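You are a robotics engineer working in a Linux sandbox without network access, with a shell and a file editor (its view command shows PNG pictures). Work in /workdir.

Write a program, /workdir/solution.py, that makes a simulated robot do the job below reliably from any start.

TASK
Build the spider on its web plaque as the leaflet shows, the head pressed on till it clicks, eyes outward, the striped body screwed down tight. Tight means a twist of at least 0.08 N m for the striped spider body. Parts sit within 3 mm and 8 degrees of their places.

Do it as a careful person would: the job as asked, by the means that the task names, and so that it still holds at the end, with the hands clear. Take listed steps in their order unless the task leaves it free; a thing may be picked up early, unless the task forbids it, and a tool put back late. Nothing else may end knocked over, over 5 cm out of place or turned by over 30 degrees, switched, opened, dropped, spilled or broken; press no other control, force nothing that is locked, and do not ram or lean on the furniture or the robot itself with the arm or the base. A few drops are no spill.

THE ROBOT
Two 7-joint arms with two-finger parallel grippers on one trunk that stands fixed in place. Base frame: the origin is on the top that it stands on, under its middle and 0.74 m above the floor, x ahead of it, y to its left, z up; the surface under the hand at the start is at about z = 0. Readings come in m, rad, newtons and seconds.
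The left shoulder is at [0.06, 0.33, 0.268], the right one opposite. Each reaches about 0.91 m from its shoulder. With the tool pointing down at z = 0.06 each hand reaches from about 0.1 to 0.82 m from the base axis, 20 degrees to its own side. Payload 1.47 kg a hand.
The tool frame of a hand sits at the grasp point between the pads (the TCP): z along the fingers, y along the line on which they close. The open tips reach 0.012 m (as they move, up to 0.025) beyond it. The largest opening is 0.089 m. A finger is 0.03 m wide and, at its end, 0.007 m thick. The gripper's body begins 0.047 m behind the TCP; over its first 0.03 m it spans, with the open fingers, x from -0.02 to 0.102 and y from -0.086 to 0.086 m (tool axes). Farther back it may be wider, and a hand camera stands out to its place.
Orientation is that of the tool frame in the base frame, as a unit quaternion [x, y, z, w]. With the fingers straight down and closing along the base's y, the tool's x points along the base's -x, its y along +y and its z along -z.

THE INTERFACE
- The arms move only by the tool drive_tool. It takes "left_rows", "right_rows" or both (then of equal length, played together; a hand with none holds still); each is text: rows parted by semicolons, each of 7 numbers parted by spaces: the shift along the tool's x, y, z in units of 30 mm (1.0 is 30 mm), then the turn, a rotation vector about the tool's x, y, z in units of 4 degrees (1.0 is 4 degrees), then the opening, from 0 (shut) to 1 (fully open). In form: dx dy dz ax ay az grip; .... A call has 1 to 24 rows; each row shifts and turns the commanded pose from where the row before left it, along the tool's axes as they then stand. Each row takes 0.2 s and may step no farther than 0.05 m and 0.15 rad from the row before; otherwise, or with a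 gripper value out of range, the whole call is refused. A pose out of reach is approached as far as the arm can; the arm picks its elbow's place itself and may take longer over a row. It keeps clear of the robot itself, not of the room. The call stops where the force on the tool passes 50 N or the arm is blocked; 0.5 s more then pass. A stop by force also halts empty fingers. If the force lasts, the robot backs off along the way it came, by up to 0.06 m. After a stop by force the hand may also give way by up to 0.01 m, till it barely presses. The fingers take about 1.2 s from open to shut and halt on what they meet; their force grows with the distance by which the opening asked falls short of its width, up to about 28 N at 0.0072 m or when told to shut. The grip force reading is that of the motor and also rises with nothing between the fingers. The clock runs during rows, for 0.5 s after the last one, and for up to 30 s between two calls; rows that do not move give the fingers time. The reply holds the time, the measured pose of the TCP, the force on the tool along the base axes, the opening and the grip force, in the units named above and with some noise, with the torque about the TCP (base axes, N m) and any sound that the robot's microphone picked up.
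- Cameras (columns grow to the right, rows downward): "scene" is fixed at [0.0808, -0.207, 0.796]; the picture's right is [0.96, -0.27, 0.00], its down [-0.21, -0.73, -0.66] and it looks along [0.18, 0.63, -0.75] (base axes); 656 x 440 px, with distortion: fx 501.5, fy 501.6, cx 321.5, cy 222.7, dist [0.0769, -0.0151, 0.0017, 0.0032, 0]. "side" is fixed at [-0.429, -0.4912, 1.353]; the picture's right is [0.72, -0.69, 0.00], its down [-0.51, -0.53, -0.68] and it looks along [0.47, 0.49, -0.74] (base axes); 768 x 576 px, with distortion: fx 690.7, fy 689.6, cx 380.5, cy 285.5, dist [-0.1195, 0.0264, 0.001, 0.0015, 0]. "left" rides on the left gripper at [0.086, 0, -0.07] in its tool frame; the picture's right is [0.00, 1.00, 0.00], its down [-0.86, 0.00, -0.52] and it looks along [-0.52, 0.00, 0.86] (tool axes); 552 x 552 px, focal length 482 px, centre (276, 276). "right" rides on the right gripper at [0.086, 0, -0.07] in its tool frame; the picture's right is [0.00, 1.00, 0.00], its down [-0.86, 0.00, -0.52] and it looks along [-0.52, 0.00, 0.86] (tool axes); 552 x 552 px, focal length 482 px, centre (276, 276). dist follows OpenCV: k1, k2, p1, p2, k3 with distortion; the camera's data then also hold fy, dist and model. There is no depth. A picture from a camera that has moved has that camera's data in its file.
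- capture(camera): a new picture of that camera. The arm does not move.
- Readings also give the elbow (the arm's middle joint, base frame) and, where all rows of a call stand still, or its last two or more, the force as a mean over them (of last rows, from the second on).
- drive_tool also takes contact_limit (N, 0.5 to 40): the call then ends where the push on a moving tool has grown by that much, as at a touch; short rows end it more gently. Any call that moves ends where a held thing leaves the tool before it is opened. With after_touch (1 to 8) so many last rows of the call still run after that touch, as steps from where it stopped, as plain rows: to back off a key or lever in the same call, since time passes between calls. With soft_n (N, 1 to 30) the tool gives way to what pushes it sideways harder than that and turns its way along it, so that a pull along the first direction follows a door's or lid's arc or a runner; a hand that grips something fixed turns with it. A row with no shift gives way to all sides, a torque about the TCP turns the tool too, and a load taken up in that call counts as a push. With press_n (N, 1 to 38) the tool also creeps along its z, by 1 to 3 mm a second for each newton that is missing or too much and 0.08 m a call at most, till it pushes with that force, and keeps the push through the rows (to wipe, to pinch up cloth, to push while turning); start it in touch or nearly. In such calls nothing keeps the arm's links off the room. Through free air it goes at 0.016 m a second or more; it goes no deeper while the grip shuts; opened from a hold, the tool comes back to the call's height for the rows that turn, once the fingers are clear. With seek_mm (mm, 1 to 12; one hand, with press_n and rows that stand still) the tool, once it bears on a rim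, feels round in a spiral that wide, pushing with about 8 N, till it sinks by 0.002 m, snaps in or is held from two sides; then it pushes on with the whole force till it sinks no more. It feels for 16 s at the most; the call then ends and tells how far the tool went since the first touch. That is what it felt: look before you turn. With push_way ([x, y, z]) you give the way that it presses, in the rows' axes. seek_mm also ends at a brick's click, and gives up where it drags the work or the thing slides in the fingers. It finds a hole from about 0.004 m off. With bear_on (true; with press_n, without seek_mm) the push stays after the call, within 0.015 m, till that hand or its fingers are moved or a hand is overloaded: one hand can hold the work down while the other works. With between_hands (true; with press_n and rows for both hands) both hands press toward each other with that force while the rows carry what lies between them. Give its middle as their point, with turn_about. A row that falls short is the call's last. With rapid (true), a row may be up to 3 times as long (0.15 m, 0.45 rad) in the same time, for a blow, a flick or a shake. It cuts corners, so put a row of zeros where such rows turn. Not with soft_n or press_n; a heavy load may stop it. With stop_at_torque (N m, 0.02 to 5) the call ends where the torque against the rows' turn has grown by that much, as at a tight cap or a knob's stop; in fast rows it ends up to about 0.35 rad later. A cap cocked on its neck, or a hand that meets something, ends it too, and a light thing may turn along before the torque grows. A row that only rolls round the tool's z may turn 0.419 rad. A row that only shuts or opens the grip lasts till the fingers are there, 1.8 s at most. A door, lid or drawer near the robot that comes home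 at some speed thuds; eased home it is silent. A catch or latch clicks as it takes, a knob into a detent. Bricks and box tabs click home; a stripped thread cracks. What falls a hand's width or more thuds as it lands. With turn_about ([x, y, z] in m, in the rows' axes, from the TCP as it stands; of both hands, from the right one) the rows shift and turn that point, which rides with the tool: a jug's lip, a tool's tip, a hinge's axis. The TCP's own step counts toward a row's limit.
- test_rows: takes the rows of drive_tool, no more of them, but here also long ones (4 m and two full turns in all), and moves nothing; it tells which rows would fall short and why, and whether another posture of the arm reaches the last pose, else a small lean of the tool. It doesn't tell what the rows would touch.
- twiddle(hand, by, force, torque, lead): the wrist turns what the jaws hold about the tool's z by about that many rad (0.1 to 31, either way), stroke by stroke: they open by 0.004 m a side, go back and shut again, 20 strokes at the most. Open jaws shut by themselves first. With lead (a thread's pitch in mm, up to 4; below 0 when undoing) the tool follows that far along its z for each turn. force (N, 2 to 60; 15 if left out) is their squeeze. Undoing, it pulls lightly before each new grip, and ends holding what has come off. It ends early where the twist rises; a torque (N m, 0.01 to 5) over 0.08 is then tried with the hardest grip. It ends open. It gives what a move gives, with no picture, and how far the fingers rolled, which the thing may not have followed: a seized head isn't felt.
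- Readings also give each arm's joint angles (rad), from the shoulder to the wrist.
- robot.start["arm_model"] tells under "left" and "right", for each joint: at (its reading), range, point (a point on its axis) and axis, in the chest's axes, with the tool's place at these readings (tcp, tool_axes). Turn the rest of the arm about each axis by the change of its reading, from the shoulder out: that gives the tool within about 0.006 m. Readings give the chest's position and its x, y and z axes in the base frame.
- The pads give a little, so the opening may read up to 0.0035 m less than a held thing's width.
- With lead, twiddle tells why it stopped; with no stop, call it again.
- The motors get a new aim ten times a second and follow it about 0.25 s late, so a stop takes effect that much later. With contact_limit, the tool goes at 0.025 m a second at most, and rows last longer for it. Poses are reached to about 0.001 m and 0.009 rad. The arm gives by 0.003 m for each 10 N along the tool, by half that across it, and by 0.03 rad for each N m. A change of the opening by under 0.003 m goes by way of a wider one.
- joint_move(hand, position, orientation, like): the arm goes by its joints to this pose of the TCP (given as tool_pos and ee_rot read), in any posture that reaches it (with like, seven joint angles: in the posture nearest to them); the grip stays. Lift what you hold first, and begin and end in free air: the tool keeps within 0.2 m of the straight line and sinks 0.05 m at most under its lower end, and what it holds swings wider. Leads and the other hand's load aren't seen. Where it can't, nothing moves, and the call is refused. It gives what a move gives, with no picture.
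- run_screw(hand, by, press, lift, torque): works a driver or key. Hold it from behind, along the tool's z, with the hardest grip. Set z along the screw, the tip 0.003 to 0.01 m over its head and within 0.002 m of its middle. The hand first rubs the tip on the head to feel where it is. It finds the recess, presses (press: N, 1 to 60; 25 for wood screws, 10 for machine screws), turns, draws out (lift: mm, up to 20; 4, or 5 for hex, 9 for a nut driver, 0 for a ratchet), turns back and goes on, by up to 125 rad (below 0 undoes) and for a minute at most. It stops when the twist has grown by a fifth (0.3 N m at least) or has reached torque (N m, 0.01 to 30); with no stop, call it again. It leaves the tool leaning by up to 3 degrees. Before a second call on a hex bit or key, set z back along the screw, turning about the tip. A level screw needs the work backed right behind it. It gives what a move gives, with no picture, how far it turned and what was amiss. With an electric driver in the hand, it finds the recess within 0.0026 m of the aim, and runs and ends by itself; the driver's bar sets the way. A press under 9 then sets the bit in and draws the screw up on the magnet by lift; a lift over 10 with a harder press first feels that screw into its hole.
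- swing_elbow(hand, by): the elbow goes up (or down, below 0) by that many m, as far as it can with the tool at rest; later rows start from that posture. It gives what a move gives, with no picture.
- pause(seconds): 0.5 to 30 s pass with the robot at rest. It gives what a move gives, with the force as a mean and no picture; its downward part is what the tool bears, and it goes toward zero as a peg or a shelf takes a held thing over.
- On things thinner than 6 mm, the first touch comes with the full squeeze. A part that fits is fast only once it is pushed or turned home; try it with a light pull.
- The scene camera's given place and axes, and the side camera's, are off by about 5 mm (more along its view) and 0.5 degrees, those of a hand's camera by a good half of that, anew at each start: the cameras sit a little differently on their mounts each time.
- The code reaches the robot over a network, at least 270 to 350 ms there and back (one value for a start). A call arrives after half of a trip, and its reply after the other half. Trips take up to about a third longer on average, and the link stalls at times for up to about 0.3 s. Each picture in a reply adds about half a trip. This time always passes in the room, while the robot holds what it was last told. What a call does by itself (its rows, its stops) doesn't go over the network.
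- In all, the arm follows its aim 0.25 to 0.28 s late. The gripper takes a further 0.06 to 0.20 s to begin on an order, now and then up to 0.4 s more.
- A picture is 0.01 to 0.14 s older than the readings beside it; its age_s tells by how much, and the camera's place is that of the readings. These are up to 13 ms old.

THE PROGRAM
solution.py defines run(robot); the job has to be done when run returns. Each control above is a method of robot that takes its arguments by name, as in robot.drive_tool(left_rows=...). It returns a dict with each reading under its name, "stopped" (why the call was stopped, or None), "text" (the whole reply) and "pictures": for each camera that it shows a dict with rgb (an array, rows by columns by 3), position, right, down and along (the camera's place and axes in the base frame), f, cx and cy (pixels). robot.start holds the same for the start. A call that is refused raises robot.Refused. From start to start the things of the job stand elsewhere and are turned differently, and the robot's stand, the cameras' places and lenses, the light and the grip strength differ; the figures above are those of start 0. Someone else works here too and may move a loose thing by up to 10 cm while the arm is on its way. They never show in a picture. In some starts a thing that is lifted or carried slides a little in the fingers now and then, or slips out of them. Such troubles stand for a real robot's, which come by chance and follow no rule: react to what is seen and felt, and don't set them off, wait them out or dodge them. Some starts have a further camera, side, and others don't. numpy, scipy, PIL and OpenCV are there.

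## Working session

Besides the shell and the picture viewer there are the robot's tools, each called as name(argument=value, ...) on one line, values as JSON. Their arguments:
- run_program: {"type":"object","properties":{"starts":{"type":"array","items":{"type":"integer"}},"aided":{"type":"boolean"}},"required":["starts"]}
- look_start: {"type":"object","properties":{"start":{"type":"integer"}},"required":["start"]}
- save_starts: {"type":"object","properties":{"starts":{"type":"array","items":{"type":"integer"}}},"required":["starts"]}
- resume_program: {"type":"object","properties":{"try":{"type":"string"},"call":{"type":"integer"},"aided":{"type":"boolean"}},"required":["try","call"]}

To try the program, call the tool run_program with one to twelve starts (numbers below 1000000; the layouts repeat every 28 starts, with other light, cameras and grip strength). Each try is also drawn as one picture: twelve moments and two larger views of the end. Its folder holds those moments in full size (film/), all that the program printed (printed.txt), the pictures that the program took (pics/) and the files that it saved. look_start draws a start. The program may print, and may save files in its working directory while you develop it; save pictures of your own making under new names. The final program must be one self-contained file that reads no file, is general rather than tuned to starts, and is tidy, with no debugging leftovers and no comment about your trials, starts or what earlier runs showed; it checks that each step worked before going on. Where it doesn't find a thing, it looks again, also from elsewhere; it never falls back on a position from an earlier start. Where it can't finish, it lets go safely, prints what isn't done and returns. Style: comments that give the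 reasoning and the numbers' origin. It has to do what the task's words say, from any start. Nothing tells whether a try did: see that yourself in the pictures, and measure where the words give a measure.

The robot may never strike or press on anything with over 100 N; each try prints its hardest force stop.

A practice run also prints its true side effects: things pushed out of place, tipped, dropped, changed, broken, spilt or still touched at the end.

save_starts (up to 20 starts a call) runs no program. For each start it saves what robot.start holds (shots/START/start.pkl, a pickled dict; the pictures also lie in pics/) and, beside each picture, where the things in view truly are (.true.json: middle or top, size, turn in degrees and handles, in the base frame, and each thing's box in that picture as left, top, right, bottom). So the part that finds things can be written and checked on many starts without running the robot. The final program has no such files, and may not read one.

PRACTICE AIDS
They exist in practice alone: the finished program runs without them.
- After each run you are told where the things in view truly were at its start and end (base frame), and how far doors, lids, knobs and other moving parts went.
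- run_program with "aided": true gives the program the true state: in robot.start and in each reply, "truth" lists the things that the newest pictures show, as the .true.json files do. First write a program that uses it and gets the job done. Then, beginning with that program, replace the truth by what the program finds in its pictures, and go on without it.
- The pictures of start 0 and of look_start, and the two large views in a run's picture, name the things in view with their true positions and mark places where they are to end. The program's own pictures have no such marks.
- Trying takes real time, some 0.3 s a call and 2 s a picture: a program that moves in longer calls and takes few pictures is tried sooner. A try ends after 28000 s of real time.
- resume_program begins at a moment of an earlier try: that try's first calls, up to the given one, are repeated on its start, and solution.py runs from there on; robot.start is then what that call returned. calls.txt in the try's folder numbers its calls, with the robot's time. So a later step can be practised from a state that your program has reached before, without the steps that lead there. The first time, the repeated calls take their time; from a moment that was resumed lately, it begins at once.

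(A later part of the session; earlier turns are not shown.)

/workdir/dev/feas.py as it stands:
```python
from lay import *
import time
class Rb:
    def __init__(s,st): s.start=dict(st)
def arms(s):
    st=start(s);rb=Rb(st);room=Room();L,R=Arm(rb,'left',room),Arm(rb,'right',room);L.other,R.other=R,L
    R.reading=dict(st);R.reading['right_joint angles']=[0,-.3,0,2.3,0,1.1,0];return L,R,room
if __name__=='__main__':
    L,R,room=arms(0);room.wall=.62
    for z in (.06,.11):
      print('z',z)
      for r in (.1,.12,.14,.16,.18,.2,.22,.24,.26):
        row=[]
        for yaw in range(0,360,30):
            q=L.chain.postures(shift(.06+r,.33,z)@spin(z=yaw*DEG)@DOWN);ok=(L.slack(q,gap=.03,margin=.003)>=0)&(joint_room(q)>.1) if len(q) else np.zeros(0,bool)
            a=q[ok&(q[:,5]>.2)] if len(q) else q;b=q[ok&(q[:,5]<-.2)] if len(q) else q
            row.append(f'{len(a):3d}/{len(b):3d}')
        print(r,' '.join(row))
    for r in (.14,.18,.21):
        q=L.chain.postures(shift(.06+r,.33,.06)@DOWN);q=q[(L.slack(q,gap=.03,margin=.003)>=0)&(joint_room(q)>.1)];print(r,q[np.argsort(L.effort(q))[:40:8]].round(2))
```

```bash
cd /workdir; cat src/70_build.py
```

```text
# ---------------------------------------------------------------------------------------------------------------
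# The job
# ---------------------------------------------------------------------------------------------------------------

# A part is measured in the hand this high over its seat: lower down, the grey hub behind it would blur its outline.
HOVER = 0.05
# How far above its seat each part begins to enter, and the push that takes it home (the head clicks at about 14 N).
ENTRY = {"short": HUB_Z - WEB_Z, "long": HUB_Z - WEB_Z, "head": HUB_Z - WEB_Z, "body": STUD_Z - BOSS_Z}
PUSH = {"short": 6, "long": 6, "head": 20, "body": 5}
# The body drops over its stud till this much is left for the thread.  It is tightened to well over the 0.08 N m asked.
THREAD, TWIST = 4.5 * MM, 0.18
# The last turning goes in steps of this angle, under a push that keeps the plaque from turning on the table.
NUDGE, HOLD_DOWN = 0.035, 18
# The job has some 25 steps when all goes well.
MAX_STEPS = 45


def over(T):
    return [shift(z=HOVER) @ T]


def back_and_up(T):
    return [T @ shift(z=-HOVER), shift(z=HOVER) @ T]


class Builder:
    """The left arm builds the spider; the kit lies before it, mostly out of the right arm's reach."""

    def __init__(self, robot):
        self.room = Room()
        self.arm, self.idle = Arm(robot, "left", self.room), Arm(robot, "right", self.room)
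        self.arm.other, self.idle.other = self.idle, self.arm
        self.sight = Sight(robot, self.arm, self.room)
        self.kind, self.held = None, None         # what is in the hand, and its pose in the tool frame
        self.refusals = 0                         # how often it would not go into its place when held as it is
        self.detours = 0                          # how often the present part has been put down and taken anew
        self.lost = None                          # where a part was when it went missing
        self.turned = 0.0                         # how far the body has been turned
        self.legs_checked = self.tight = False

    # Holding

    def hold(self, kind, held):
        self.kind, self.held = kind, held
        self.arm.load = np.zeros((0, 4)) if kind is None else SHAPES[kind].spheres_at(held)
        self.arm.least_gap = -np.inf if kind is None else 0.5 * self.arm.gap

    def let_go(self, gap):
        self.hold(None, None)
        self.arm.grip(gap)

    def measure_hold(self, view):
        """See how the part sits in the fingers: it may have turned as they shut, or slid since."""
        shape, T = SHAPES[self.kind], view.tool @ self.held
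        found = fit(shape, [view], T, [.002, .001, .002, .02, .1, .1 if self.kind == "head" else .02], (9, 6, 4, 2.5, 2))
        if found[1] < 0.7:
            centre = shift(*apply(self.held, shape.pivot))
            guesses = [view.tool @ centre @ shift(x, 0, z) @ spin(y=a) @ inverse(centre) @ self.held
                       for x, z, a in product((-4 * MM, 4 * MM), (0, 5 * MM), (-0.3, 0, 0.3))]
            other = best_fit(self.kind, [view], guesses, [.004] * 3 + [.2] * 3, ())
            found = other if other[1] > found[1] + 0.08 else found
        log("hold", self.kind, change_between(T, found[0], shape.pivot) * np.r_[[1000] * 3, [1 / DEG] * 3], found[1], self.arm.gap, view=view, kind=self.kind, T=found[0])
        if found[1] < 0.35:
            self.refusals += 1
            raise Setback("it does not sit in the fingers as it should")
        self.hold(self.kind, inverse(view.tool) @ found[0])

    def rise(self):
        """Up from among the things on the table, or back along the fingers if there is no room above."""
        arm = self.arm
        spheres = np.vstack([hand_spheres(arm.gap), arm.load])
        short = TRAVEL_FLOOR + 0.012 - (apply(arm.tool, spheres[:, :3])[:, 2] - spheres[:, 3]).min()
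        if short > 0.005:
            ways = [shift(z=short) @ arm.tool, arm.tool @ shift(z=-short)]
            free = [T for T in ways if arm.clear_to(T, margin=0, things=np.zeros((0, 4)), floor=-1) is not None]
            arm.move((free or ways[1:])[0], step=0.015)

    # Taking a part

    def at_seat(self, kind):
        """How clearances are reckoned on the plaque.  The spheres stand 2 mm proud of the legs' flat sides."""
        return dict(gap=RELEASE[kind], margin=-3 * MM, things=self.sight.things(), load=np.zeros((0, 4)), floor=WEB_Z + 4 * MM)

    def seat_poses(self, number, held):
        """Tool poses that put a part that is held so into this seat; the body goes on any way round."""
        kind, seat = SEATS[number]
        return [(0, self.sight.plaque @ seat @ spin(z=a * DEG) @ inverse(held)) for a in range(0, 360, 30 if kind == "body" else 360)]

    def seat_strains(self, number, held):
        """The arm's strain at this seat with its wrist bent forward and backward; infinite where it cannot get there."""
        strains = []
        for only in ([0, np.inf], [np.inf, 0]):
            poses = [(np.array(only), T) for _, T in self.seat_poses(number, held)]
            ways = self.arm.ways_in(poses, over, **self.at_seat(SEATS[number][0]))
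            strains.append(min([strain(q)[0] for q, _ in islice(ways, 2)], default=np.inf))
        return np.array(strains)

    def choose(self, kind):
        """A loose part of this kind whose pose is sure.  One that has fallen on the plaque comes first."""
        sight = self.sight
        for distance in (0.42, 0.3, 0.24, None):
            tried = []
            while True:
                parts = [p for p in sight.loose if p.kind == kind and p not in tried]
                if not parts or len(tried) == 6:
                    break
                part = max(parts, key=lambda p: min(p.share, 0.6) - 0.05 * len(p.failed)
                           + 0.2 * (sight.on_plaque(p.centre) and p.share > LIKELY[kind])
                           - 0.05 * np.linalg.norm(p.centre - self.arm.tool[:3, 3]))
                likely = part.share > LIKELY[kind]
                if sight.examine(part):
                    return part
                tried.append(part)
                if likely and part not in sight.loose:
                    sight.search(part.centre, 0.36, radius=0.2)
            if distance:
                sight.search(sight.plaque[:3, 3], distance)
        raise Trouble(f"no {NAMES[kind]} is to be found")

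    def grasp_poses(self, part, number, how):
        """The tool poses at which a part might be taken, each with its cost and its grasp."""
        arm, kind, shape = self.arm, part.kind, SHAPES[part.kind]
        hand, things = hand_spheres(how["gap"]), how["things"]
        column = arm.chain.spheres(arm.q, hand)
        column = np.c_[column[0][0], column[1]][column[2] == 0]
        seat_costs, out = {}, []
        for grasp in GRASPS[kind]:
            T = part.T @ grasp.at
            centres = apply(T, hand[:, :3])[None]
            if (slant(T) > 58 * DEG or self.room.distance(centres, hand[:, 3], how["floor"]) < how["margin"]
                    or nearest(centres, hand[:, 3], column[:, :3], column[:, 3]) < SELF_MARGIN
                    or nearest(centres, hand[:, 3], things[:, :3], things[:, 3]) < how["margin"]):
                continue
            # If it cannot go straight to its seat, the part is stood up on a free spot and taken anew.
            after = np.full(2, DETOUR * (1 + self.detours) + max(slant(grasp.held) - 45 * DEG, 0) * 8)
            if grasp.direct and kind == SEATS[number][0]:
                key = grasp.held.round(6).tobytes()
                if key not in seat_costs:
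                    seat_costs[key] = self.seat_strains(number, inverse(grasp.held))
                after = np.minimum(after, seat_costs[key] + 5 * slant(grasp.held))
            shunned = sum(6 * (gap_between(T, other)[1] < 25 * DEG) for other in part.failed)
            out.append((grasp.cost + 4 * slant(T) + after + shunned, T, grasp))
        return out

    def fetch(self, part, number):
        """Take a part and lift it."""
        arm, sight, kind, shape = self.arm, self.sight, part.kind, SHAPES[part.kind]
        things = sight.things(but=part)
        for opening, margin in ((OPEN[kind], 2.5 * MM), (RELEASE[kind] + 3 * MM, -2 * MM)):
            floor = (WEB_Z if sight.on_plaque(part.centre) else 0) + 2.5 * MM - margin
            how = dict(gap=opening, margin=margin, things=things, floor=floor)
            poses = self.grasp_poses(part, number, how)
            if abs(arm.opening * FULL_GAP - opening) > MM:
                arm.grip(opening)
            T = arm.enter([p[:2] for p in poses], back_and_up, **how)
            if T is not None:
                break
        else:
            part.failed.append(np.eye(4))
            raise Setback("there is no way to it")
        cost, _, grasp = next(p for p in poses if p[1] is T)
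        view = sight.look()
        seen, share = best_fit(kind, [view], [part.T], STANDING[kind] if lean(part.T) < 0.3 else [.002] * 3 + [.05] * 3, sight.mounted())
        log("fetch", kind, six(part.T), "cost", cost, "slant", slant(T) / DEG, "grasp", six(grasp.held), "q", arm.q, "change", six(inverse(part.T) @ seen), share, view=view, kind=kind, T=seen)
        if share < 0.35:
            part.failed.append(T)
            raise Setback("it is not where it was")
        part.T, T = seen, seen @ grasp.at
        part.failed.append(T)
        if arm.move(T, step=0.01, contact_limit=5):
            arm.settle(T, within=1.2 * MM if grasp.cost < 6 else 0.5 * MM)
        if gap_between(arm.tool, T)[0] > 3.5 * MM:
            log("short", six(inverse(T) @ arm.tool))
            arm.move(arm.tool @ shift(z=-HOVER))
            raise Setback("the fingers do not get to it")
        arm.grip(0)
        log("shut", arm.gap, six(inverse(T) @ arm.tool), arm.force)
        if abs(arm.gap - grasp.width) > 5 * MM + (grasp.cost >= 6) * 6 * MM:
            arm.grip(opening)
            arm.move(arm.tool @ shift(z=-HOVER))
            raise Setback("the fingers missed it")
        sight.loose.remove(part)
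        self.room.things = sight.things()
        self.hold(kind, inverse(grasp.held))
        self.refusals = 0 if grasp.direct and kind == SEATS[number][0] else 2
        arm.move(shift(z=HOVER) @ arm.tool, step=0.015)

    # Standing it up on the table

    def free_spots(self):
        """The best few bare places on the table, well clear of the robot's foot, the wall and the leaflet."""
        sight, things = self.sight, self.sight.things()
        room = np.minimum(ndimage.distance_transform_edt(ndimage.binary_closing(sight.bare)) * 0.005, 0.06)[::3, ::3].ravel()
        cells = TABLE[::3, ::3].reshape(-1, 3)
        room = np.minimum(room, np.linalg.norm(cells[:, None, :2] - things[:, :2], axis=2).min(1) - 0.01)
        room = np.minimum(room, np.linalg.norm(cells - sight.plaque[:3, 3], axis=1) - WEB_RADIUS)
        reach = np.linalg.norm((cells - SHOULDER["left"])[:, :2], axis=1)
        cramped = np.maximum.reduce([0.27 - reach, reach - 0.55, 0.085 - self.room.free(cells), 0.2 - np.linalg.norm(cells, axis=1),
                                     0.13 - (self.room.wall - cells[:, 1]), 0.1 - cells[:, 0], 0 * reach])
        cost = 150 * (0.06 - room) + 100 * cramped + 4 * np.linalg.norm(cells - sight.plaque[:3, 3], axis=1)
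        spots = []
        for i in np.argsort(cost):
            if room[i] > 0.025 and len(spots) < 6 and all(np.linalg.norm(cells[i] - c) > 0.05 for _, c in spots):
                spots.append((cost[i], cells[i]))
        return spots

    def standing_poses(self, spots):
        """Tool poses that stand the held part on these spots, or turn it as far toward upright as the hand can."""
        shape, hand = SHAPES[self.kind], hand_spheres(OPEN[self.kind])
        now = self.arm.tool @ self.held
        for left in np.arange(0, 180, 15) * DEG:
            T = levelled(now, shape.pivot, max(lean(now) - left, 0))
            T = shift(*-apply(T, shape.pivot)[:2], -apply(T, shape.corners)[:, 2].min()) @ T @ inverse(self.held)
            if slant(T) < 62 * DEG and self.room.distance(apply(T, hand[:, :3]) * [0, 0, 1], hand[:, 3]) > 0:
                break
        return [(cost, shift(*spot) @ spin(z=a * DEG) @ T) for cost, spot in spots for a in range(0, 360, 30)]

    def set_down(self):
        """Stand the held part on a free spot, from where it can be taken as it should."""
        arm, sight, kind = self.arm, self.sight, self.kind
        how = dict(gap=OPEN[kind], margin=-MM, things=sight.things(), load=np.zeros((0, 4)))
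        spots = self.free_spots()
        for _ in range(3):
            T = arm.enter(self.standing_poses(spots), lambda T: back_and_up(T)[::-1], **how)
            if T is None:
                raise Setback("there is no room to put it down")
            spot = apply(T @ self.held, SHAPES[kind].pivot) * [1, 1, 0]
            self.refusals = 2
            try:
                self.measure_hold(sight.look())
            except Slipped:
                raise
            except Setback:
                pass                      # put down as it is, it can be looked at from all sides
            T = self.standing_poses([(0, spot)])[0][1]
            if arm.clear_to(T, **how) is not None:
                break
        else:
            raise Setback("there is no room to put it down")
        arm.move(shift(z=0.012) @ T, step=0.015, contact_limit=5)
        arm.move(shift(z=-4 * MM) @ T, step=2 * MM, contact_limit=2)
        log("set down", kind, six(T @ self.held), six(inverse(T) @ arm.tool), arm.force)
        sight.loose.append(Part(kind, arm.tool @ self.held, 0.6))
        self.detours += 1
        self.let_go(OPEN[kind])
        arm.move(arm.tool @ shift(z=-HOVER), step=0.015)

    # Putting it in its place

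    def line_up(self, number):
        """Bring the held part just over its seat, going by where the camera sees both.  Gives the tool's pose at home."""
        arm, sight, kind, shape = self.arm, self.sight, self.kind, SHAPES[self.kind]
        for _ in range(4):
            T = arm.enter(self.seat_poses(number, self.held), over, **self.at_seat(kind))
            if T is None:
                break
            seat = inverse(sight.plaque) @ T @ self.held
            view = sight.look()
            self.measure_hold(view)
            if not sight.track_plaque(view, [(shape, view.tool @ self.held)]):
                sight.locate_plaque((shape, self.held))
                continue
            T = sight.plaque @ seat @ inverse(self.held)
            if slant(T) > 40 * DEG:
                break
            if arm.clear_to(T, **self.at_seat(kind)) is None:
                continue
            if not arm.move(shift(z=ENTRY[kind] + 5 * MM) @ T, step=0.012, contact_limit=3):
                raise Setback("something is in the way")
            view = sight.look()
            if not sight.track_plaque(view, [(shape, view.tool @ self.held)]):
                self.rise()
                continue
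            T = sight.plaque @ seat @ inverse(self.held)
            arm.settle(shift(z=ENTRY[kind] + 3 * MM) @ T)
            return T
        self.refusals = 2
        raise Setback("it cannot be brought to its place when held so")

    def put_on(self, number):
        """Push the held part home; for the body, down to where its thread begins."""
        arm, sight, kind = self.arm, self.sight, self.kind
        home = self.line_up(number)
        self.refusals += 1
        down = dict(push_way=(home[:3, :3].T @ (0, 0, -1)).tolist())
        within = {"body": THREAD + 2.5 * MM, "head": 8 * MM}.get(kind, 4.5 * MM)     # the head first rests on its catch

        def height():
            return arm.tool[2, 3] - home[2, 3]

        log("lined up", kind, six(inverse(home) @ arm.tool))
        for _ in range(3):                # pressing lightly, the hand comes down by about 1.2 mm a row
            arm.drive(arm.still(15), press_n=3, **down)
            if arm.force[2] > 1.5 or height() < within:
                break
        log("lowered", height() * 1000, arm.force)
        if height() > within:
            arm.drive(arm.still(3), press_n=4, seek_mm=3, **down)
            log("sought", height() * 1000, arm.force)
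        clicked = False
        if height() < ENTRY[kind] - 3 * MM:
            for push in (PUSH[kind], 30) if kind == "head" else (PUSH[kind],):
                clicked = clicked or "heard: snap" in arm.drive(arm.still(6), press_n=push, **down)["text"]
                log("pushed", height() * 1000, arm.force, clicked)
        if height() > within or kind == "head" and not clicked and height() > 0.5 * MM:
            raise Setback("it does not go home")
        sight.seated.append(number)
        self.detours = 0
        self.let_go(RELEASE[kind])
        arm.move(shift(z=HOVER) @ arm.tool, step=0.01)
        if kind != "body":
            self.check(sight.look(), [number])

    def check(self, view, numbers):
        """See that these parts sit in their places.  Any that do not count as loose again."""
        sight = self.sight
        if not sight.track_plaque(view):
            view = sight.locate_plaque()
        for number in numbers:
            kind, seat = SEATS[number]
            for attempt in range(3):
                others = [m for i, m in zip(sight.seated, sight.mounted()) if i != number]
                T, share = best_fit(kind, [view], [sight.plaque @ seat], [.0015] * 3 + [.06] * 3, others)
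                off = change_between(sight.plaque @ seat, T, SHAPES[kind].pivot)
                log("check", number, off * np.r_[[1000] * 3, [1 / DEG] * 3], share)
                # A little inside the 3 mm and 8 degrees that are allowed.
                if share > 0.4 and np.linalg.norm(off[:3]) < 2.6 * MM and np.linalg.norm(off[3:]) < 7 * DEG:
                    break
                sides = (heading(T) + 2.2 + 1.9 * attempt,)
                view = attempt < 2 and sight.look_at(apply(T, SHAPES[kind].pivot), 0.2, sides) or view
                if not sight.track_plaque(view):
                    view = sight.locate_plaque()
            else:
                if BODY in sight.seated:
                    raise Trouble(f"the {NAMES[kind]} does not sit in its place")
                sight.seated.remove(number)
                self.lost = apply(T, SHAPES[kind].pivot)

    # Screwing the body down

    def turning_room(self, way, how):
        """How far the hand can roll this way about its fingers, which is clockwise for +1."""
        q, angle = self.arm.q, 0.0
        while angle < 4.7:
            q = self.arm.clear_to(self.arm.tool @ spin(z=way * (angle + 0.3)), q, **how)
            if q is None or joint_room(q)[0] < 0.15:
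                break
            angle += 0.3
        return angle

    def roll(self, angle, step, **how):
        """Roll about the fingers.  True if it ran to its end."""
        count = int(np.ceil(abs(angle) / step - 1e-6))
        for first in range(0, count, 24):
            rows = min(count - first, 24)
            aim = self.arm.aim @ spin(z=angle * rows / count)
            row = np.r_[np.zeros(5), angle / count / ROW_TURN, self.arm.opening]
            self.arm.drive([row] * rows, None if how else aim, **how)
            if self.arm.halted:
                return False
        return True

    def tighten(self, room):
        """Turn on in small steps till the wrist's sensor reads the full twist twice.  True if it does.

        A stop by torque does not do for the end, as the hand then turns back a little.
        """
        arm, readings = self.arm, [0.0]
        for _ in range(int(min(room, 0.9) / NUDGE)):
            nudge = np.r_[np.zeros(5), NUDGE / ROW_TURN * (readings[-1] < TWIST), arm.opening]
            arm.drive([nudge] + arm.still(2), press_n=HOLD_DOWN)
            readings.append(arm.read("ft_torque")[2])
            log("tighten", arm.read("ft_torque"), arm.force, arm.q[6])
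            if readings[-2] >= TWIST and readings[-1] > 0.8 * TWIST:
                return True
        return False

    def screw(self):
        """Turn the body stroke by stroke, pressing so that the plaque stays put, till the twist rises."""
        arm, sight = self.arm, self.sight
        how = dict(self.at_seat("body"), things=np.zeros((0, 4)), margin=5 * MM)
        grip = BODY_SEAT @ shift(z=THREAD / 2 + SHAPES["body"].pivot[2] + RISE["body"])

        def around_body():
            return sight.plaque @ grip @ spin(z=heading(inverse(sight.plaque) @ arm.tool) + np.pi) @ DOWN

        arm.grip(OPEN["body"])
        for _ in range(3):
            if arm.enter([(0, sight.plaque @ grip @ spin(z=a * DEG) @ DOWN) for a in range(0, 360, 30)], over, **how) is None:
                raise Setback("there is no way to the body")
            if sight.track_plaque(sight.look()):
                break
            sight.locate_plaque()
        if not arm.move(around_body(), step=0.01, contact_limit=5):
            raise Setback("the fingers do not get round the body")
        while not self.tight and self.turned < 40:            # the thread has three turns, which is 19 rad
            arm.move(around_body())
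            self.roll(-self.turning_room(-1, how), 0.3)
            if not sight.track_plaque(sight.look()):
                raise Setback("the plaque is not where it was")
            arm.settle(around_body())
            arm.grip(0)
            if abs(arm.gap - WIDTH["body"]) > 5 * MM:
                raise Trouble("the body is not on its stud")
            stroke = self.turning_room(1, how)
            self.turned += max(stroke, 1.0)
            # Slow rows, as a stop takes effect a quarter of a second late.
            if not self.roll(stroke, 0.1, press_n=0.6 * HOLD_DOWN, stop_at_torque=0.7 * TWIST):
                self.tight = self.tighten(self.turning_room(1, how))
            log("stroke", stroke, arm.read("ft_torque"), arm.force, arm.tool[:3, 3], arm.q)
            arm.grip(RELEASE["body"])
        arm.move(shift(z=HOVER) @ arm.tool, step=0.01)
        if not self.tight:
            raise Trouble("the body does not get tight")

    # The order of things

    def step(self):
        """Do what comes next."""
        sight = self.sight
        number = next((i for i in range(len(SEATS)) if i not in sight.seated), None)
        if self.lost is not None:
            near, self.lost = self.lost, None
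            self.arm.grip(OPEN["short"])
            sight.search(near, 0.3, radius=0.35)
        elif number is None:
            self.screw()
        elif self.kind is None:
            if number == BODY and not self.legs_checked:      # the body will lock the legs in
                self.check(sight.locate_plaque(), list(sight.seated))
                self.legs_checked = len(sight.seated) == BODY
            else:
                self.fetch(self.choose(SEATS[number][0]), number)
        elif self.refusals < 2 and self.kind == SEATS[number][0]:
            self.put_on(number)
        else:
            self.set_down()

    def build(self):
        self.idle.go([(0, shift(0.3, -0.33, 0.36) @ DOWN)])
        self.arm.grip(OPEN["short"])
        self.sight.survey()
        for _ in range(MAX_STEPS):
            try:
                self.rise()
                self.step()
            except Slipped:
                log("SLIPPED", self.kind, self.arm.tool[:3, 3])
                self.lost = self.arm.tool[:3, 3]
                self.hold(None, None)
            except Setback as why:
                log("SETBACK", why)
            if self.tight:
                self.check(self.sight.locate_plaque(), list(self.sight.seated))
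                return
        raise Trouble("too much went wrong")

    def withdraw(self):
        """Put down whatever is in the hand, and take the hand clear."""
        try:
            if self.kind is not None:
                self.rise()
                self.set_down()
        except Setback:
            self.arm.move(shift(z=-self.arm.tool[2, 3]) @ self.arm.tool, step=5 * MM, contact_limit=2)
            self.let_go(self.arm.gap + 0.012)
        if self.arm.opening == 0:
            self.let_go(self.arm.gap + 0.01)
        self.rise()


def run(robot):
    builder = Builder(robot)
    try:
        builder.build()
        print("The spider is built and its body is tight.")
    except (Trouble, robot.Refused) as why:
        missing = [NAMES[kind] for i, (kind, _) in enumerate(SEATS) if i not in builder.sight.seated]
        print(f"Not done: {why}.  Not in place: {', '.join(missing) or 'nothing'}.  The body is {'' if builder.tight else 'not '}tight.")
    builder.withdraw()
```

```bash
cd /workdir; sed -n 10,32p src/20_arm.py; cat src/35_parts.py src/60_grasp.py
```

```text
CAMERA_MOUNT = shift(0.086, 0, -0.07) @ spin(y=-np.arctan2(0.517, 0.856)) @ spin(z=np.pi / 2)
# Joint moves do not end with the wrist (joint 6) nearly straight, nor pass through straight with a thing in the hand.
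BENT = 0.22
# Nothing on the table stands higher than this, but for the spider's body once it is on.
TRAVEL_FLOOR = 0.05


def strain(q):
    """How much each posture is to be shunned: joints near their ends, twisted links, a wrist that is bent backward."""
    q = np.atleast_2d(q)
    twist, bend = np.abs(q[:, 2]), q[:, 5]
    return (4 * np.maximum(0.35 - joint_room(q), 0) + 0.5 * np.abs(q[:, 4]) + 0.3 * twist
            + 3 * np.maximum(twist - 1, 0) + 4 * np.maximum(0.5 - np.abs(bend), 0) + 2.0 * (bend < 0))


class Arm:
    """One arm: plans its way round the room by joint moves, and makes short straight moves by rows."""

    def __init__(self, robot, hand, room):
        self.robot, self.hand, self.room = robot, hand, room
        self.chain = Chain(hand)
        self.other = None                 # the other Arm
        self.reading = robot.start


# ---------------------------------------------------------------------------------------------------------------
# The kit.  Its sizes were measured by fitting these shapes to close pictures of the hand camera.
# ---------------------------------------------------------------------------------------------------------------

KNEE_RADIUS, KNEE_WIDTH, BAR_WIDTH, HIP_Z = np.array([7.5, 13, 8, 16.8]) * MM
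# The plaque's frame lies under its middle, with x toward the head's peg.
WEB_Z, WEB_RADIUS, HUB_Z, HUB_RADIUS, BOSS_Z, STUD_Z = np.array([8, 94, 20, 32, 30, 40]) * MM
SOCKET_RADIUS, SOCKET_SIDE, HEAD_PEG_X, HEAD_PEG_Z = np.array([24, 8.6, 48, 17]) * MM
# As on the leaflet: the short green legs take the middle sockets, the long orange ones those in front and behind.
SOCKETS = {"short": (78, 114, -78, -114), "long": (42, 150, -42, -150)}


def leg_shape(knee, foot, colour):
    """A bent bar with a round knee.  The frame lies under the peg, with x toward the foot; arguments in mm."""
    hip, bend, knee, half = np.array([0, HIP_Z / MM]), np.array([8.7, HIP_Z / MM]), np.array(knee), 3.9

    def bar(a, b):
        angles = np.arctan2(*(b - a)[::-1]) + np.linspace(-np.pi / 2, np.pi / 2, 7)
        end = half * np.c_[np.cos(angles), np.sin(angles)]
        return np.vstack([b + end, a - end])

    along = unit([foot - knee[0], -knee[1]])
    side = half * np.array([-along[1], along[0]])
    heel = foot + half / along[1]
    toe = foot - half / along[1] + 2.6 * along[0] / along[1]
    shin = [knee + side, knee - side, (heel, 0), (toe, 2.6), (toe + 0.3, 1.3), (toe - 0.7, 0)]
    peg = [(x, z) for x in (-3.8, 3.8) for z in (0, hip[1])]
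    solids = [Solid(np.array(prism(p, -4, 4)) * MM, "dark") for p in (peg, bar(hip, bend), bar(bend, knee), shin)]
    solids.append(Solid(prism(circle(*knee * MM, KNEE_RADIUS), -KNEE_WIDTH / 2, KNEE_WIDTH / 2), colour))
    joints = [np.array([x, 0, z]) * MM for x, z in ((0, 3), hip, bend, knee, (foot - 2, 3))]
    spheres = [beads(a, b, 5.3 * MM) for a, b in zip(joints, joints[1:])]
    return Shape(solids, joints[3], np.vstack(spheres + [np.r_[joints[3], 8.5 * MM]]))


def head_shape():
    """A ball on a flat foot; the eyes look along x."""
    skull = lathe(np.array([(9.6, 0), (13, 4.4), (13.9, 11.3), (13.3, 17.9), (9.8, 23.6), (5.2, 26.2), (.5, 27)]) * MM)
    cap = lathe([(4.3 * MM * np.sin(a), 4.3 * MM * np.cos(a)) for a in np.linspace(0.25, 1.45, 5)], 16)
    eyes = [apply(shift(10.76 * MM, s * 5.23 * MM, 18.2 * MM) @ spin(z=s * 0.45) @ spin(y=1.15), cap) for s in (-1, 1)]
    return Shape([Solid(skull, "dark")] + [Solid(eye, "white") for eye in eyes], (0, 0, 12.5 * MM),
                 np.array([(0, 0, 13.2, 14.8), (10.8, 5.2, 18.2, 5.5), (10.8, -5.2, 18.2, 5.5)]) * MM)


def body_shape():
    """A ball on a flat foot, dark and orange by turns."""
    rings = np.array([(16.9, 0), (23.9, 7.1), (27.1, 15.4), (27.1, 18.4), (26.9, 24.5), (25.7, 27.4), (24.1, 30.6),
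                      (20.7, 35.5), (16, 38.5), (12.8, 40.2), (1, 42)]) * MM
    cuts = (0, 2, 3, 5, 6, 7, 8, 10)
    return Shape([Solid(lathe(rings[a:b + 1]), "orange" if k % 2 else "dark")
                  for k, (a, b) in enumerate(zip(cuts, cuts[1:]))], (0, 0, 20 * MM),
                 np.c_[circle(0, 0, 7, 8), np.full((8, 2), (20.5, 21))] * MM)


# Radius and height of the middle of each of the body's bands.
BODY_BANDS = np.array([(24.6, 9), (27.1, 16.9), (27, 23), (24.9, 29), (22.4, 33), (18.3, 37), (9, 40.8)]) * MM
SHAPES = {"short": leg_shape((24.1, 29.9), 46.6, "green"), "long": leg_shape((30.1, 34.8), 59.4, "orange"),
          "head": head_shape(), "body": body_shape()}
NAMES = {"short": "short leg", "long": "long leg", "head": "head", "body": "body"}


def socket_seat(degrees):
    return spin(z=degrees * DEG) @ shift(SOCKET_RADIUS, 0, WEB_Z)


HEAD_SEAT, BODY_SEAT = shift(HEAD_PEG_X, 0, WEB_Z), shift(z=BOSS_Z)


class Web:
    """The plaque, matched by its thin white lines: twelve spokes and three rings that sag between them."""

    pivot = np.array([0, 0, WEB_Z])

    def __init__(self):
        self.hub = Shape([Solid(lathe([(r, WEB_Z), (r, z)]), "grey") for r, z in
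                          ((HUB_RADIUS + MM, HUB_Z), (13 * MM, BOSS_Z), (5 * MM, STUD_Z))], self.pivot)
        points, ahead = [], []
        for k in range(12):
            spoke = np.array([np.cos((15 + 30 * k) * DEG), np.sin((15 + 30 * k) * DEG), 0])
            for r in np.array([39, 43, 47, 58, 62, 66, 76, 80, 84]) * MM:        # between the crossings
                points.append(r * spoke)
                ahead.append((r + 0.1 * MM) * spoke)
            for r in np.array([52.8, 70.4, 88.0]) * MM:
                for t in np.linspace(-10, 10, 7) * DEG:
                    for out, u in ((points, t), (ahead, t + 0.001)):
                        out.append(apply(spin(z=30 * k * DEG + u), [r * (1 - 0.158 * np.cos(6 * u)), 0, 0]))
        self.points, self.ahead = np.array(points) + self.pivot, np.array(ahead) + self.pivot

    def match(self, view, T, reach):
        pixels = view.project(apply(T, self.points))
        normals = unit((view.project(apply(T, self.ahead)) - pixels)[:, ::-1] * [1, -1])
        keep = view.shows(pixels, 8) & (self.hub.first_hit(view, T, pixels)[0] < 0)
        offsets = np.arange(-reach - 5, reach + 5.01, 0.5)
        green = view.across(pixels[keep], normals[keep], offsets)[..., 1]
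        green = ndimage.gaussian_filter1d(green, 2.0, axis=1)
        # A line is brighter than the ground 3.5 px to both of its sides.
        ridge = np.log(green + 8) - np.log(np.maximum(np.roll(green, 7, 1), np.roll(green, -7, 1)) + 8)
        bulge = -np.gradient(np.gradient(ndimage.gaussian_filter1d(green, 2.0, axis=1), axis=1), axis=1)
        found, _ = best_offsets(np.maximum(bulge, 0) * (ndimage.maximum_filter1d(ridge, 5, axis=1) > 0.08), offsets, reach)
        strength = ridge[np.arange(len(found)), np.round((found - offsets[0]) * 2).astype(int)]
        return self.points[keep], normals[keep], found, np.clip(strength / 0.2, 0, 1) * (strength > 0.08)


WEB = Web()


def calibrate(views, plaque):
    """The camera's true place on its mount and the plaque's pose, from views of the web from several sides."""
    def unpack(x):
        return pose(x[:3], x[3:6]), upright(x[6], x[7], 0, x[8])

    x = np.r_[np.zeros(6), plaque[:2, 3], heading(plaque)]
    # In each picture the web is first found on its own, wherever the faulty mount makes it seem to lie.
    seeming = [fit(WEB, [view], plaque, [.006] * 3 + [.02, .02, .05], (14, 9, 5, 3))[0] for view in views]
    for _ in range(2):
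        found = [matches(WEB, view, T, 2.5) for view, T in zip(views, seeming)]

        def misses(x):
            correction, T = unpack(x)
            return np.concatenate([np.sqrt(w) * np.sum((view.project(apply(T, p), view.given @ correction) - at) * n, 1)
                                   for view, (p, n, at, w) in zip(views, found)] + [x[:3] / 0.005, x[3:6] / 0.005])

        result = least_squares(misses, x, loss="soft_l1", f_scale=0.5, x_scale=1e-3, max_nfev=30)
        x = result.x
        correction, plaque = unpack(x)
        for view in views:
            view.correct(correction)
        seeming = [plaque] * len(views)
    return correction, plaque, float(np.median(np.abs(result.fun)))


# ---------------------------------------------------------------------------------------------------------------
# Ways to hold the parts
# ---------------------------------------------------------------------------------------------------------------

# Across the grip: the part's width, the opening to come down with, and the one to let go with between its neighbours.
WIDTH = {"short": KNEE_WIDTH, "long": KNEE_WIDTH, "head": 27.8 * MM, "body": 54 * MM}
OPEN = {"short": 30 * MM, "long": 30 * MM, "head": 44 * MM, "body": 72 * MM}
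RELEASE = {"short": 19 * MM, "long": 19 * MM, "head": 36 * MM, "body": 64 * MM}
# The TCP stands so far above a part's pivot that the fingertips reach about 6 mm past it.
RISE = {"short": 18.5 * MM, "long": 18.5 * MM, "head": 17.5 * MM, "body": 16.5 * MM}
# What a detour by way of a free spot on the table costs, in the units of a posture's strain.
DETOUR = 7.0


class Grasp:
    """The tool's pose in a part's frame as the fingers come down (`at`) and once they have shut (`held`)."""

    def __init__(self, cost, width, at, held=None, direct=False):
        self.cost, self.width, self.at, self.held = cost, width, at, at if held is None else held
        self.direct = direct              # whether the part can be put in its place when held so


def leg_grasps(kind):
    """By the knee's flat sides; failing that, by the hip or, if the leg lies on its side, by the knee's round ones."""
    knee, hip, out = shift(*SHAPES[kind].pivot), shift(z=HIP_Z), []
    # The pads are best 7 mm toward the foot, where the neighbouring legs are farther off.
    holds = [(1.0 * (off < 0), KNEE_WIDTH, knee, pitch, off) for pitch in range(-180, 180, 15) for off in (7, -7)]
    holds += [(2.0, BAR_WIDTH, hip, pitch, -5) for pitch in (0, -15, -30, -45)]
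    for (cost, width, centre, pitch, off), flip in product(holds, (0, 1)):        # unflipped, the camera sees the peg
        held = spin(y=pitch * DEG) @ shift(off * MM, 0, RISE[kind]) @ spin(z=flip * np.pi) @ DOWN
        for roll in (0, -14, 14, -27, 27):                    # the pads square the light leg up as they shut
            out.append(Grasp(cost + 1.5 * flip + abs(roll) / 12, width, centre @ spin(x=roll * DEG) @ held,
                             centre @ held, centre is knee and abs(pitch) <= 30))
    for side, roll in product((-1, 1), (35, 45)):
        # Square to the line that halves the knee's bend, and with the tips just short of the bars.
        tips = spin(y=6.5 * DEG) @ shift(0, -side * 3 * MM) @ spin(x=side * roll * DEG)
        at = knee @ tips @ shift(0, -side * 7 * MM, 22.5 * MM) @ spin(z=side * np.pi / 2) @ DOWN
        out.append(Grasp(6.0, 2 * KNEE_RADIUS, at))
    return out


def ball_grasps(kind):
    """Across the widest ring of the head or the body."""
    middle, out = shift(*SHAPES[kind].pivot), []
    for yaw, pitch, roll, off in product(range(0, 360, 30), range(-180, 180, 15), (0, -20, 20), (0, -7, 7)):
        held = middle @ spin(y=pitch * DEG) @ spin(x=roll * DEG) @ shift(off * MM, 0, RISE[kind]) @ DOWN
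        at, cost = spin(z=yaw * DEG) @ held, abs(roll) / 15 + abs(off) / 7
        if kind == "body":                # it is the same all round
            out.append(Grasp(cost, WIDTH[kind], at, held, direct=roll == off == 0 and abs(pitch) <= 30))
        else:                             # by the cheeks, 2 mm off the hub; best with the camera before the eyes
            cost += {180: 0, 0: 1.5}.get(yaw, 1 if yaw % 180 in (30, 150) else 3)
            direct = yaw % 180 == 0 and roll == 0 and abs(pitch) <= 15
            out.append(Grasp(cost, WIDTH[kind], shift(2 * MM) @ at, direct=direct))
    return out


GRASPS = {kind: leg_grasps(kind) if kind in SOCKETS else ball_grasps(kind) for kind in SHAPES}


def slant(tool):
    """Angle between the fingers and straight down."""
    return np.pi - lean(tool)


def levelled(T, pivot, angle=np.pi):
    """T turned about the pivot toward upright by the shortest way, by this angle at the most."""
    axis = np.cross(T[:3, 2], (0, 0, 1)) + 1e-9 * T[:3, 1]
    centre = apply(T, pivot)
    return shift(*centre) @ pose(turn=unit(axis) * min(lean(T), angle)) @ shift(*-centre) @ T
```

```bash
cd /workdir; cat src/50_sight.py; cat dev/feas3.py dev/feas2.py
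```

```text
# ---------------------------------------------------------------------------------------------------------------
# Looking round, and keeping track of what has been seen
# ---------------------------------------------------------------------------------------------------------------

# The leaflet's order: head, short legs, long legs, body.
SEATS = ([("head", HEAD_SEAT)] + [(kind, socket_seat(a)) for kind in ("short", "long") for a in SOCKETS[kind]]
         + [("body", BODY_SEAT)])
BODY = len(SEATS) - 1
# Least share of its outline that a part shows when it is really there; other dark things come up to about this.
LIKELY = {"short": 0.4, "long": 0.42, "head": 0.55, "body": 0.45}
HUB_SPHERES = np.vstack([np.c_[circle(0, 0, 24 * MM, 24), np.full((24, 2), (12 * MM, 9 * MM))],
                         np.c_[circle(0, 0, WEB_RADIUS - 4 * MM, 72), np.full((72, 2), 4 * MM)],
                         np.array([(0, 0, 20, 15), (0, 0, 35, 6)]) * MM])
TABLE = np.stack(np.meshgrid(np.arange(-0.04, 0.68, 0.005), np.arange(-0.25, 0.95, 0.005), [0.0]), -1)[:, :, 0]


class Part:
    """A loose part as it was last seen."""

    def __init__(self, kind, T, share):
        self.kind, self.T, self.share = kind, T, share
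        self.sightings = []               # (view, pixel of the pivot)
        self.failed = []                  # tool poses at which taking it did not work

    @property
    def centre(self):
        return apply(self.T, SHAPES[self.kind].pivot)


class Sight:
    """What the camera on the working hand has found out."""

    def __init__(self, robot, arm, room):
        self.robot, self.arm, self.room = robot, arm, room
        self.correction = np.eye(4)       # the camera's true place on its mount
        self.plaque = None
        self.loose = []
        self.seated = []                  # numbers of the SEATS that are filled
        self.bare = np.zeros(TABLE.shape[:2], bool)
        self.overviews = [View(robot.start["pictures"][h], robot.start[f"{h}_finger_gap"]) for h in ("left", "right")]
        self.measure_room()

    def measure_room(self):
        """Find the wall and the leaflets.  Till they are seen, they are taken to be as near as they can be."""
        centres, radii, _ = self.arm.chain.spheres(self.arm.q, hand_spheres(self.arm.gap))
        self.room.wall = find_wall(self.overviews) or (centres[0, :, 1] + radii).max() + 0.025
        self.room.leaflets = find_leaflets(self.overviews)
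        self.room.front = min([leaflet[0, 3] for leaflet in self.room.leaflets], default=0.45) + 0.18
        log("room", self.room.wall, [six(T) for T in self.room.leaflets])

    def mounted(self, plaque=None):
        """Shapes and poses of the parts on the plaque."""
        return [(SHAPES[SEATS[i][0]], (self.plaque if plaque is None else plaque) @ SEATS[i][1]) for i in self.seated]

    def things(self, but=None):
        """Spheres of all that stands on the table."""
        spheres = [SHAPES[p.kind].spheres_at(p.T) for p in self.loose if p is not but and p.share > LIKELY[p.kind]]
        if self.plaque is not None:
            spheres += [shape.spheres_at(T) for shape, T in self.mounted()]
            spheres.append(np.c_[apply(self.plaque, HUB_SPHERES[:, :3]), HUB_SPHERES[:, 3]])
        return np.vstack(spheres + [np.zeros((0, 4))])

    def on_plaque(self, point):
        return np.linalg.norm((point - self.plaque[:3, 3])[:2]) < WEB_RADIUS

    def look(self):
        view = View(self.robot.capture(camera=self.arm.hand)["pictures"][self.arm.hand], self.arm.gap, self.correction)
        self.arm.anchor(view.tool)
        return view

    def look_at(self, target, distance, azimuths=(), tilt=31, aside=(0, 0)):
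        """A view of the target, if it can be from about one of these directions and this tilt (degrees); or None.

        `aside` turns the camera so that the target lies so many degrees to the right of and above the middle.
        """
        self.room.things = self.things()
        back = spin(z=np.pi / 2) @ shift(z=-distance) @ spin(-aside[1] * DEG, -aside[0] * DEG)
        for farther in (0, 0.06, 0.14):
            poses = []
            for a, t in product(np.arange(12) * 30 * DEG + sum(azimuths[:1]), (-15, 0, 15, 31, 42)):
                camera = shift(*target) @ spin(z=a) @ spin(y=-t * DEG) @ DOWN @ shift(z=-farther) @ back
                if not self.room.hides(camera[:3, 3], np.asarray(target) + (0, 0, 0.01)):
                    off = min([abs(wrap(a - wanted)) for wanted in azimuths], default=0)
                    poses.append((2.5 * off + abs(t - tilt) / 12, camera @ inverse(CAMERA_MOUNT)))
            if self.arm.go(poses) is not None:
                return self.look()
        return None

    # The plaque

    def direction(self, view, web):
        """The plaque's pose from its web's.  Once parts are on it, they tell which way it points."""
        if not self.seated:
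            return plaque_direction(view, web)
        return max((web @ spin(z=30 * k * DEG) for k in range(12)), key=lambda way: sum(
            fit(shape, [view], T, [.001] * 3 + [.03] * 3, (3, 2))[1] for shape, T in self.mounted(way)[:5]))

    def track_plaque(self, view, held=()):
        """Bring the plaque's pose up to date.  False if the view does not show it about where it was."""
        T, share = fit(WEB, [view], self.plaque, [.004, .004, .001, .003, .003, .04], (12, 7, 4, 2.5),
                       prior=upright(*self.plaque[:2, 3], 0, heading(self.plaque)), blockers=self.mounted() + list(held))
        log("track", six(inverse(self.plaque) @ T), share, view=view, plaque=T, seated=list(self.seated))
        if share > 0.55:
            self.plaque = T
        return share > 0.55

    def locate_plaque(self, held=None):
        """Find the plaque afresh, and give a view of all of it.  `held` is the shape and pose of what is in the hand."""
        for attempt in range(8):
            place = self.plaque[:3, 3] + (0.08 * np.r_[circle(0, 0, 1, 3)[attempt % 3], 0] if attempt > 3 else 0)
            view = self.look_at(place, 0.3 if attempt < 2 else 0.4, tilt=15, aside=(0, 0 if held is None else 15),
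                                azimuths=(attempt * 2.0,)[:attempt])
            web = view and find_plaque(view, [] if held is None else [(held[0], view.tool @ held[1])])
            log("locate", web is not None and six(web), view=view)
            if web is not None:
                near = np.linalg.norm((web[:3, 3] - place)[:2]) < 0.04
                self.plaque = self.direction(view, web)
                if near and self.track_plaque(view, [] if held is None else [(held[0], view.tool @ held[1])]):
                    return view
        raise Trouble("the plaque is not to be found")

    def calibrate(self):
        """Find the camera's true place from three views of the web, which must stay where it is meanwhile."""
        for _ in range(4):
            views, first = [], heading(self.arm.tool) + np.pi
            way = -1 if self.arm.q[6] < 0 else 1              # the way that the wrist has room to turn
            for turn, tilt, aside in ((0, 31, (-8, 4)), (1.6, 5, (8, 4)), (3.1, 31, (0, 8))):
                view = self.look_at(self.plaque[:3, 3], 0.22, (first - way * turn,), tilt, aside)
                web = view and find_plaque(view)
                if web is None or np.linalg.norm((web - self.plaque)[:2, 3]) > 0.02:
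                    break
                views.append(view)
                self.plaque = upright(*web[:2, 3], 0, heading(web))
            else:
                correction, web, miss = calibrate(views, self.plaque)
                log("calibrated", six(correction), six(web), miss, view=views[1])
                if miss < 0.4 and np.abs(correction[:2, 3]).max() < 0.01:
                    self.correction, self.plaque = correction, self.direction(views[1], web)
                    for view in self.overviews[:1] + self.overviews[2:]:
                        view.correct(correction)
                    return
            self.locate_plaque()
        raise Trouble("the camera could not be checked against the web")

    # The loose parts

    def notice(self, view):
        """Bring the list of loose parts and the map of the bare table up to date."""
        pixels = view.project(TABLE)
        seen = view.shows(pixels) & (np.linalg.norm(TABLE - view.eye, axis=2) < 0.6)
        wood = cv2.remap(beyond_wood(view, "orange"), pixels.astype(np.float32), None, cv2.INTER_LINEAR)
        self.bare[seen] = (wood[seen] > -0.2) & (wood[seen] < 0.4)
        known, found = list(self.mounted()), []
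        for kind in ("body", "short", "long", "head"):
            shape = SHAPES[kind]
            for spot in spots_of(kind, view) if self.wanted(kind) else ():
                place = view.on_level(spot, shape.pivot[2])
                # A patch on something that is already accounted for is no further part.
                taken = [np.linalg.norm(view.project(apply(T, other.pivot)) - spot) / scale_at(view, place)
                         < (0.03 if other is SHAPES["body"] else 0.016 if kind == "head" else 0.009) for other, T in known]
                if any(taken) or self.room.hides(view.eye, place) or np.linalg.norm(place - view.eye) > 0.65:
                    continue
                part = Part(kind, *fit_resting(kind, view, spot, self.mounted()))
                part.sightings.append((view, spot))
                found.append(part)
                if part.share > LIKELY[kind]:
                    known.append((shape, part.T))
        for old in list(self.loose):
            same = [p for p in found if p.kind == old.kind and np.linalg.norm(
                p.sightings[0][1] - view.project(old.centre)) < 0.018 * scale_at(view, old.centre)]
            plain = view.shows(view.project(old.centre + np.c_[circle(0, 0, .03, 8), np.zeros(8)])).all()
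            if same:
                new = max(same, key=lambda p: p.share)
                found = [p for p in found if p not in same]
                old.sightings += new.sightings
                if plain or new.share > old.share + 0.1:
                    old.T, old.share = new.T, new.share
            elif plain and not self.room.hides(view.eye, old.centre):
                self.loose.remove(old)
        self.loose += found
        self.room.things = self.things()
        log("notice", [(p.kind, round(p.share, 2), *(p.centre * 1000).round().astype(int).tolist()) for p in self.loose if p.share > .3 and view.shows(view.project(p.centre))], view=view, loose=[(p.kind, p.T, p.share) for p in self.loose])

    def wanted(self, kind):
        """How many parts of this kind are still to be put on."""
        return sum(k == kind and i not in self.seated for i, (k, _) in enumerate(SEATS))

    def all_found(self):
        return all(sum(p.kind == kind and p.share > LIKELY[kind] for p in self.loose) >= self.wanted(kind) for kind in SHAPES)

    def sweep(self, near, distance=0.42, radius=1.0):
        """Views that cover the table between them, from one place outward."""
        cells = TABLE[::5, ::5].reshape(-1, 3)
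        away = np.linalg.norm(cells - near, axis=1)
        reach = np.linalg.norm((cells - SHOULDER[self.arm.hand])[:, :2], axis=1)
        unseen = (self.room.free(cells) > 0) & (reach > 0.08) & (reach < 0.7) & (away < radius)
        apart = np.linalg.norm(cells[:, None] - cells, axis=2)
        while unseen.sum() > 8:
            worth = (apart < 0.35 * distance) @ (unseen * np.exp(-away / 0.15))
            best = np.argmax(worth * unseen)
            unseen &= apart[best] > 0.05
            view = self.look_at(cells[best], distance, tilt=12, aside=(0, 5))
            if view:
                covered = view.shows(view.project(cells + (0, 0, 0.02)), 35) & ~self.room.hides(view.eye, cells + (0, 0, 0.02))
                unseen &= ~(covered & (np.linalg.norm(cells - view.eye, axis=1) < 1.4 * distance))
                yield view

    def survey(self):
        """Find the plaque, calibrate the camera on it, and find the parts round it."""
        # The kit lies before its leaflet, which is the one next to the wall.
        middle = np.array([0.3, max([leaflet[1, 3] for leaflet in self.room.leaflets], default=0.3), 0])
        for view in self.sweep(middle):
            self.overviews.append(view)
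            self.plaque = find_plaque(view)
            if self.plaque is not None:
                break
        else:
            raise Trouble("the plaque is not to be found")
        self.calibrate()
        for view in self.overviews[:1] + self.overviews[2:]:
            self.notice(view)
        for view in self.sweep(self.plaque[:3, 3]):
            self.overviews.append(view)
            self.notice(view)
            if self.all_found():
                break
        self.measure_room()

    def search(self, near, distance, radius=1.0):
        """Look for parts that are not where they were."""
        for view in self.sweep(np.r_[near[:2], 0], distance, radius):
            self.notice(view)
            if self.all_found():
                break

    def examine(self, part):
        """Look at a part closely, from several sides if need be.  True if its pose is then sure."""
        part.sightings = []
        sides = (heading(part.T) + np.pi,) if part.kind == "head" else ()
        for attempt in range(3):
            if part.kind in SOCKETS and attempt == 0:         # only from the side is the peg plainly unlike the foot
                sides = (heading(part.T) + np.pi / 2, heading(part.T) - np.pi / 2)
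            view = self.look_at(part.centre, 0.2, sides, aside=(0, 6))
            if view is None:
                return False
            if self.on_plaque(part.centre):
                self.track_plaque(view)
            self.notice(view)
            if part not in self.loose:
                return False
            side_on = part.kind not in SOCKETS or abs(unit(view.eye - part.centre) @ part.T[:3, 1]) > 0.25
            if part.share > 0.7 and side_on and lean(part.T) < 0.3 and not self.on_plaque(part.centre):
                return True
            if len(part.sightings) > 1:
                views, spots = zip(*part.sightings)
                again = best_fit(part.kind, views, [part.T], [.005] * 3 + [.1] * 3, self.mounted())
                part.T, part.share = max(again, fit_anyhow(part.kind, views, spots, self.mounted()), key=lambda f: f[1])
                log("anyhow", six(part.T), part.share, again[1])
                if part.share > (0.6 if attempt < 2 else 0.45):
                    return True
            facing = heading(view.tool) + np.pi
            sides = (facing + 1.8, facing - 1.8)
        return False
# offline: body's seat and screwing
from feas2 import *
for s in map(int,sys.argv[1:]):
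    b=builder(s);arm=b.arm;sight=b.sight;sight.loose=[];sight.seated=list(range(9));P0=sight.plaque
    for dr in (0,-.03):
        v=unit(np.r_[P0[:2,3]-[.06,.33],0]);sight.plaque=shift(*dr*v)@P0;sight.seated=list(range(9))
        r=np.hypot(*(sight.plaque[:2,3]-[.06,.33]))
        if r>.27: continue
        st=[(g,b.seat_strains(9,inverse(g.held)).round(1)) for g in GRASPS['body'] if g.direct and np.allclose(g.at,g.held)]
        sight.seated=list(range(10));how=dict(b.at_seat('body'),things=np.zeros((0,4)),margin=5*MM)
        grip=BODY_SEAT@shift(z=THREAD/2+.02+RISE['body'])
        w=next(arm.ways_in([(0,sight.plaque@grip@spin(z=a*DEG)@DOWN) for a in range(0,360,30)],over,**how),None)
        room=None
        if w:
            q=arm.chain.follow(w[0],w[1])[-1];old=arm.reading;arm.reading=dict(old);arm.reading['left_joint angles']=q;arm.reading['left_tool_pos']=w[1][:3,3];arm.reading['left_ee_rot']=Rotation.from_matrix(w[1][:3,:3]).as_quat()
            room=(round(b.turning_room(-1,how),1),round(b.turning_room(1,how),1));arm.reading=old
        print(s,round(r,3),[tuple(x.tolist()) for g,x in st],w and w[0].round(1),room,flush=True)
# offline: best way to take every part near the column/wall in each layout, from true poses
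from feas import *
import S,time
S.log=lambda *a,**k:None
class Rb2(Rb):
    class Refused(Exception): pass
def builder(s):
    b=Builder(Rb2(start(s)));b.idle.reading=dict(b.idle.reading);b.idle.reading['right_joint angles']=[0,-.3,0,2.3,0,1.1,0]
    P=parts(s);b.sight.plaque=[T for k,T,t in P if k=='plaque'][0]
    b.sight.loose=[Part(k,T,.9) for k,T,t in P if k!='plaque'];b.room.things=b.sight.things();return b
if __name__=='__main__':
  for s in map(int,sys.argv[1:]):
    b=builder(s);arm=b.arm;sight=b.sight;o=[]
    for part in sight.loose:
        v=part.centre[:2]-[.06,.33];r=np.hypot(*v);kind=part.kind
        if r>.15 and b.room.wall-part.centre[1]>.1 and b.room.free(part.centre[None])[0]>.08: continue
        number=[k for k,_ in SEATS].index(kind);t0=time.time()
        for opening, margin in ((OPEN[kind], 2.5 * MM), (RELEASE[kind] + 3 * MM, -2 * MM)):
            how=dict(gap=opening,margin=margin,things=sight.things(but=part),floor=2.5*MM-margin)
            poses=b.grasp_poses(part,number,how)
            w=next(arm.ways_in([p[:2] for p in poses],back_and_up,**how),None)
            if w: break
        if w:
            c,T,g=next(p for p in poses if p[1] is w[1]);roll=gap_between(g.at,g.held)[1]/DEG
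            o.append(f"{kind} r{r*1000:.0f} f{b.room.free(part.centre[None])[0]*1000:.0f}: c{np.min(c):.0f}{'D' if g.direct else '-'} w{g.width*1000:.0f} sl{slant(T)/DEG:.0f} ro{roll:.0f} q6{w[0][5]:.1f}{' tight' if margin<0 else ''} {time.time()-t0:.0f}s")
        else: o.append(f"{kind} r{r*1000:.0f} f{b.room.free(part.centre[None])[0]*1000:.0f}: NONE({len(poses)})")
    print(s,' | '.join(o),flush=True)
```

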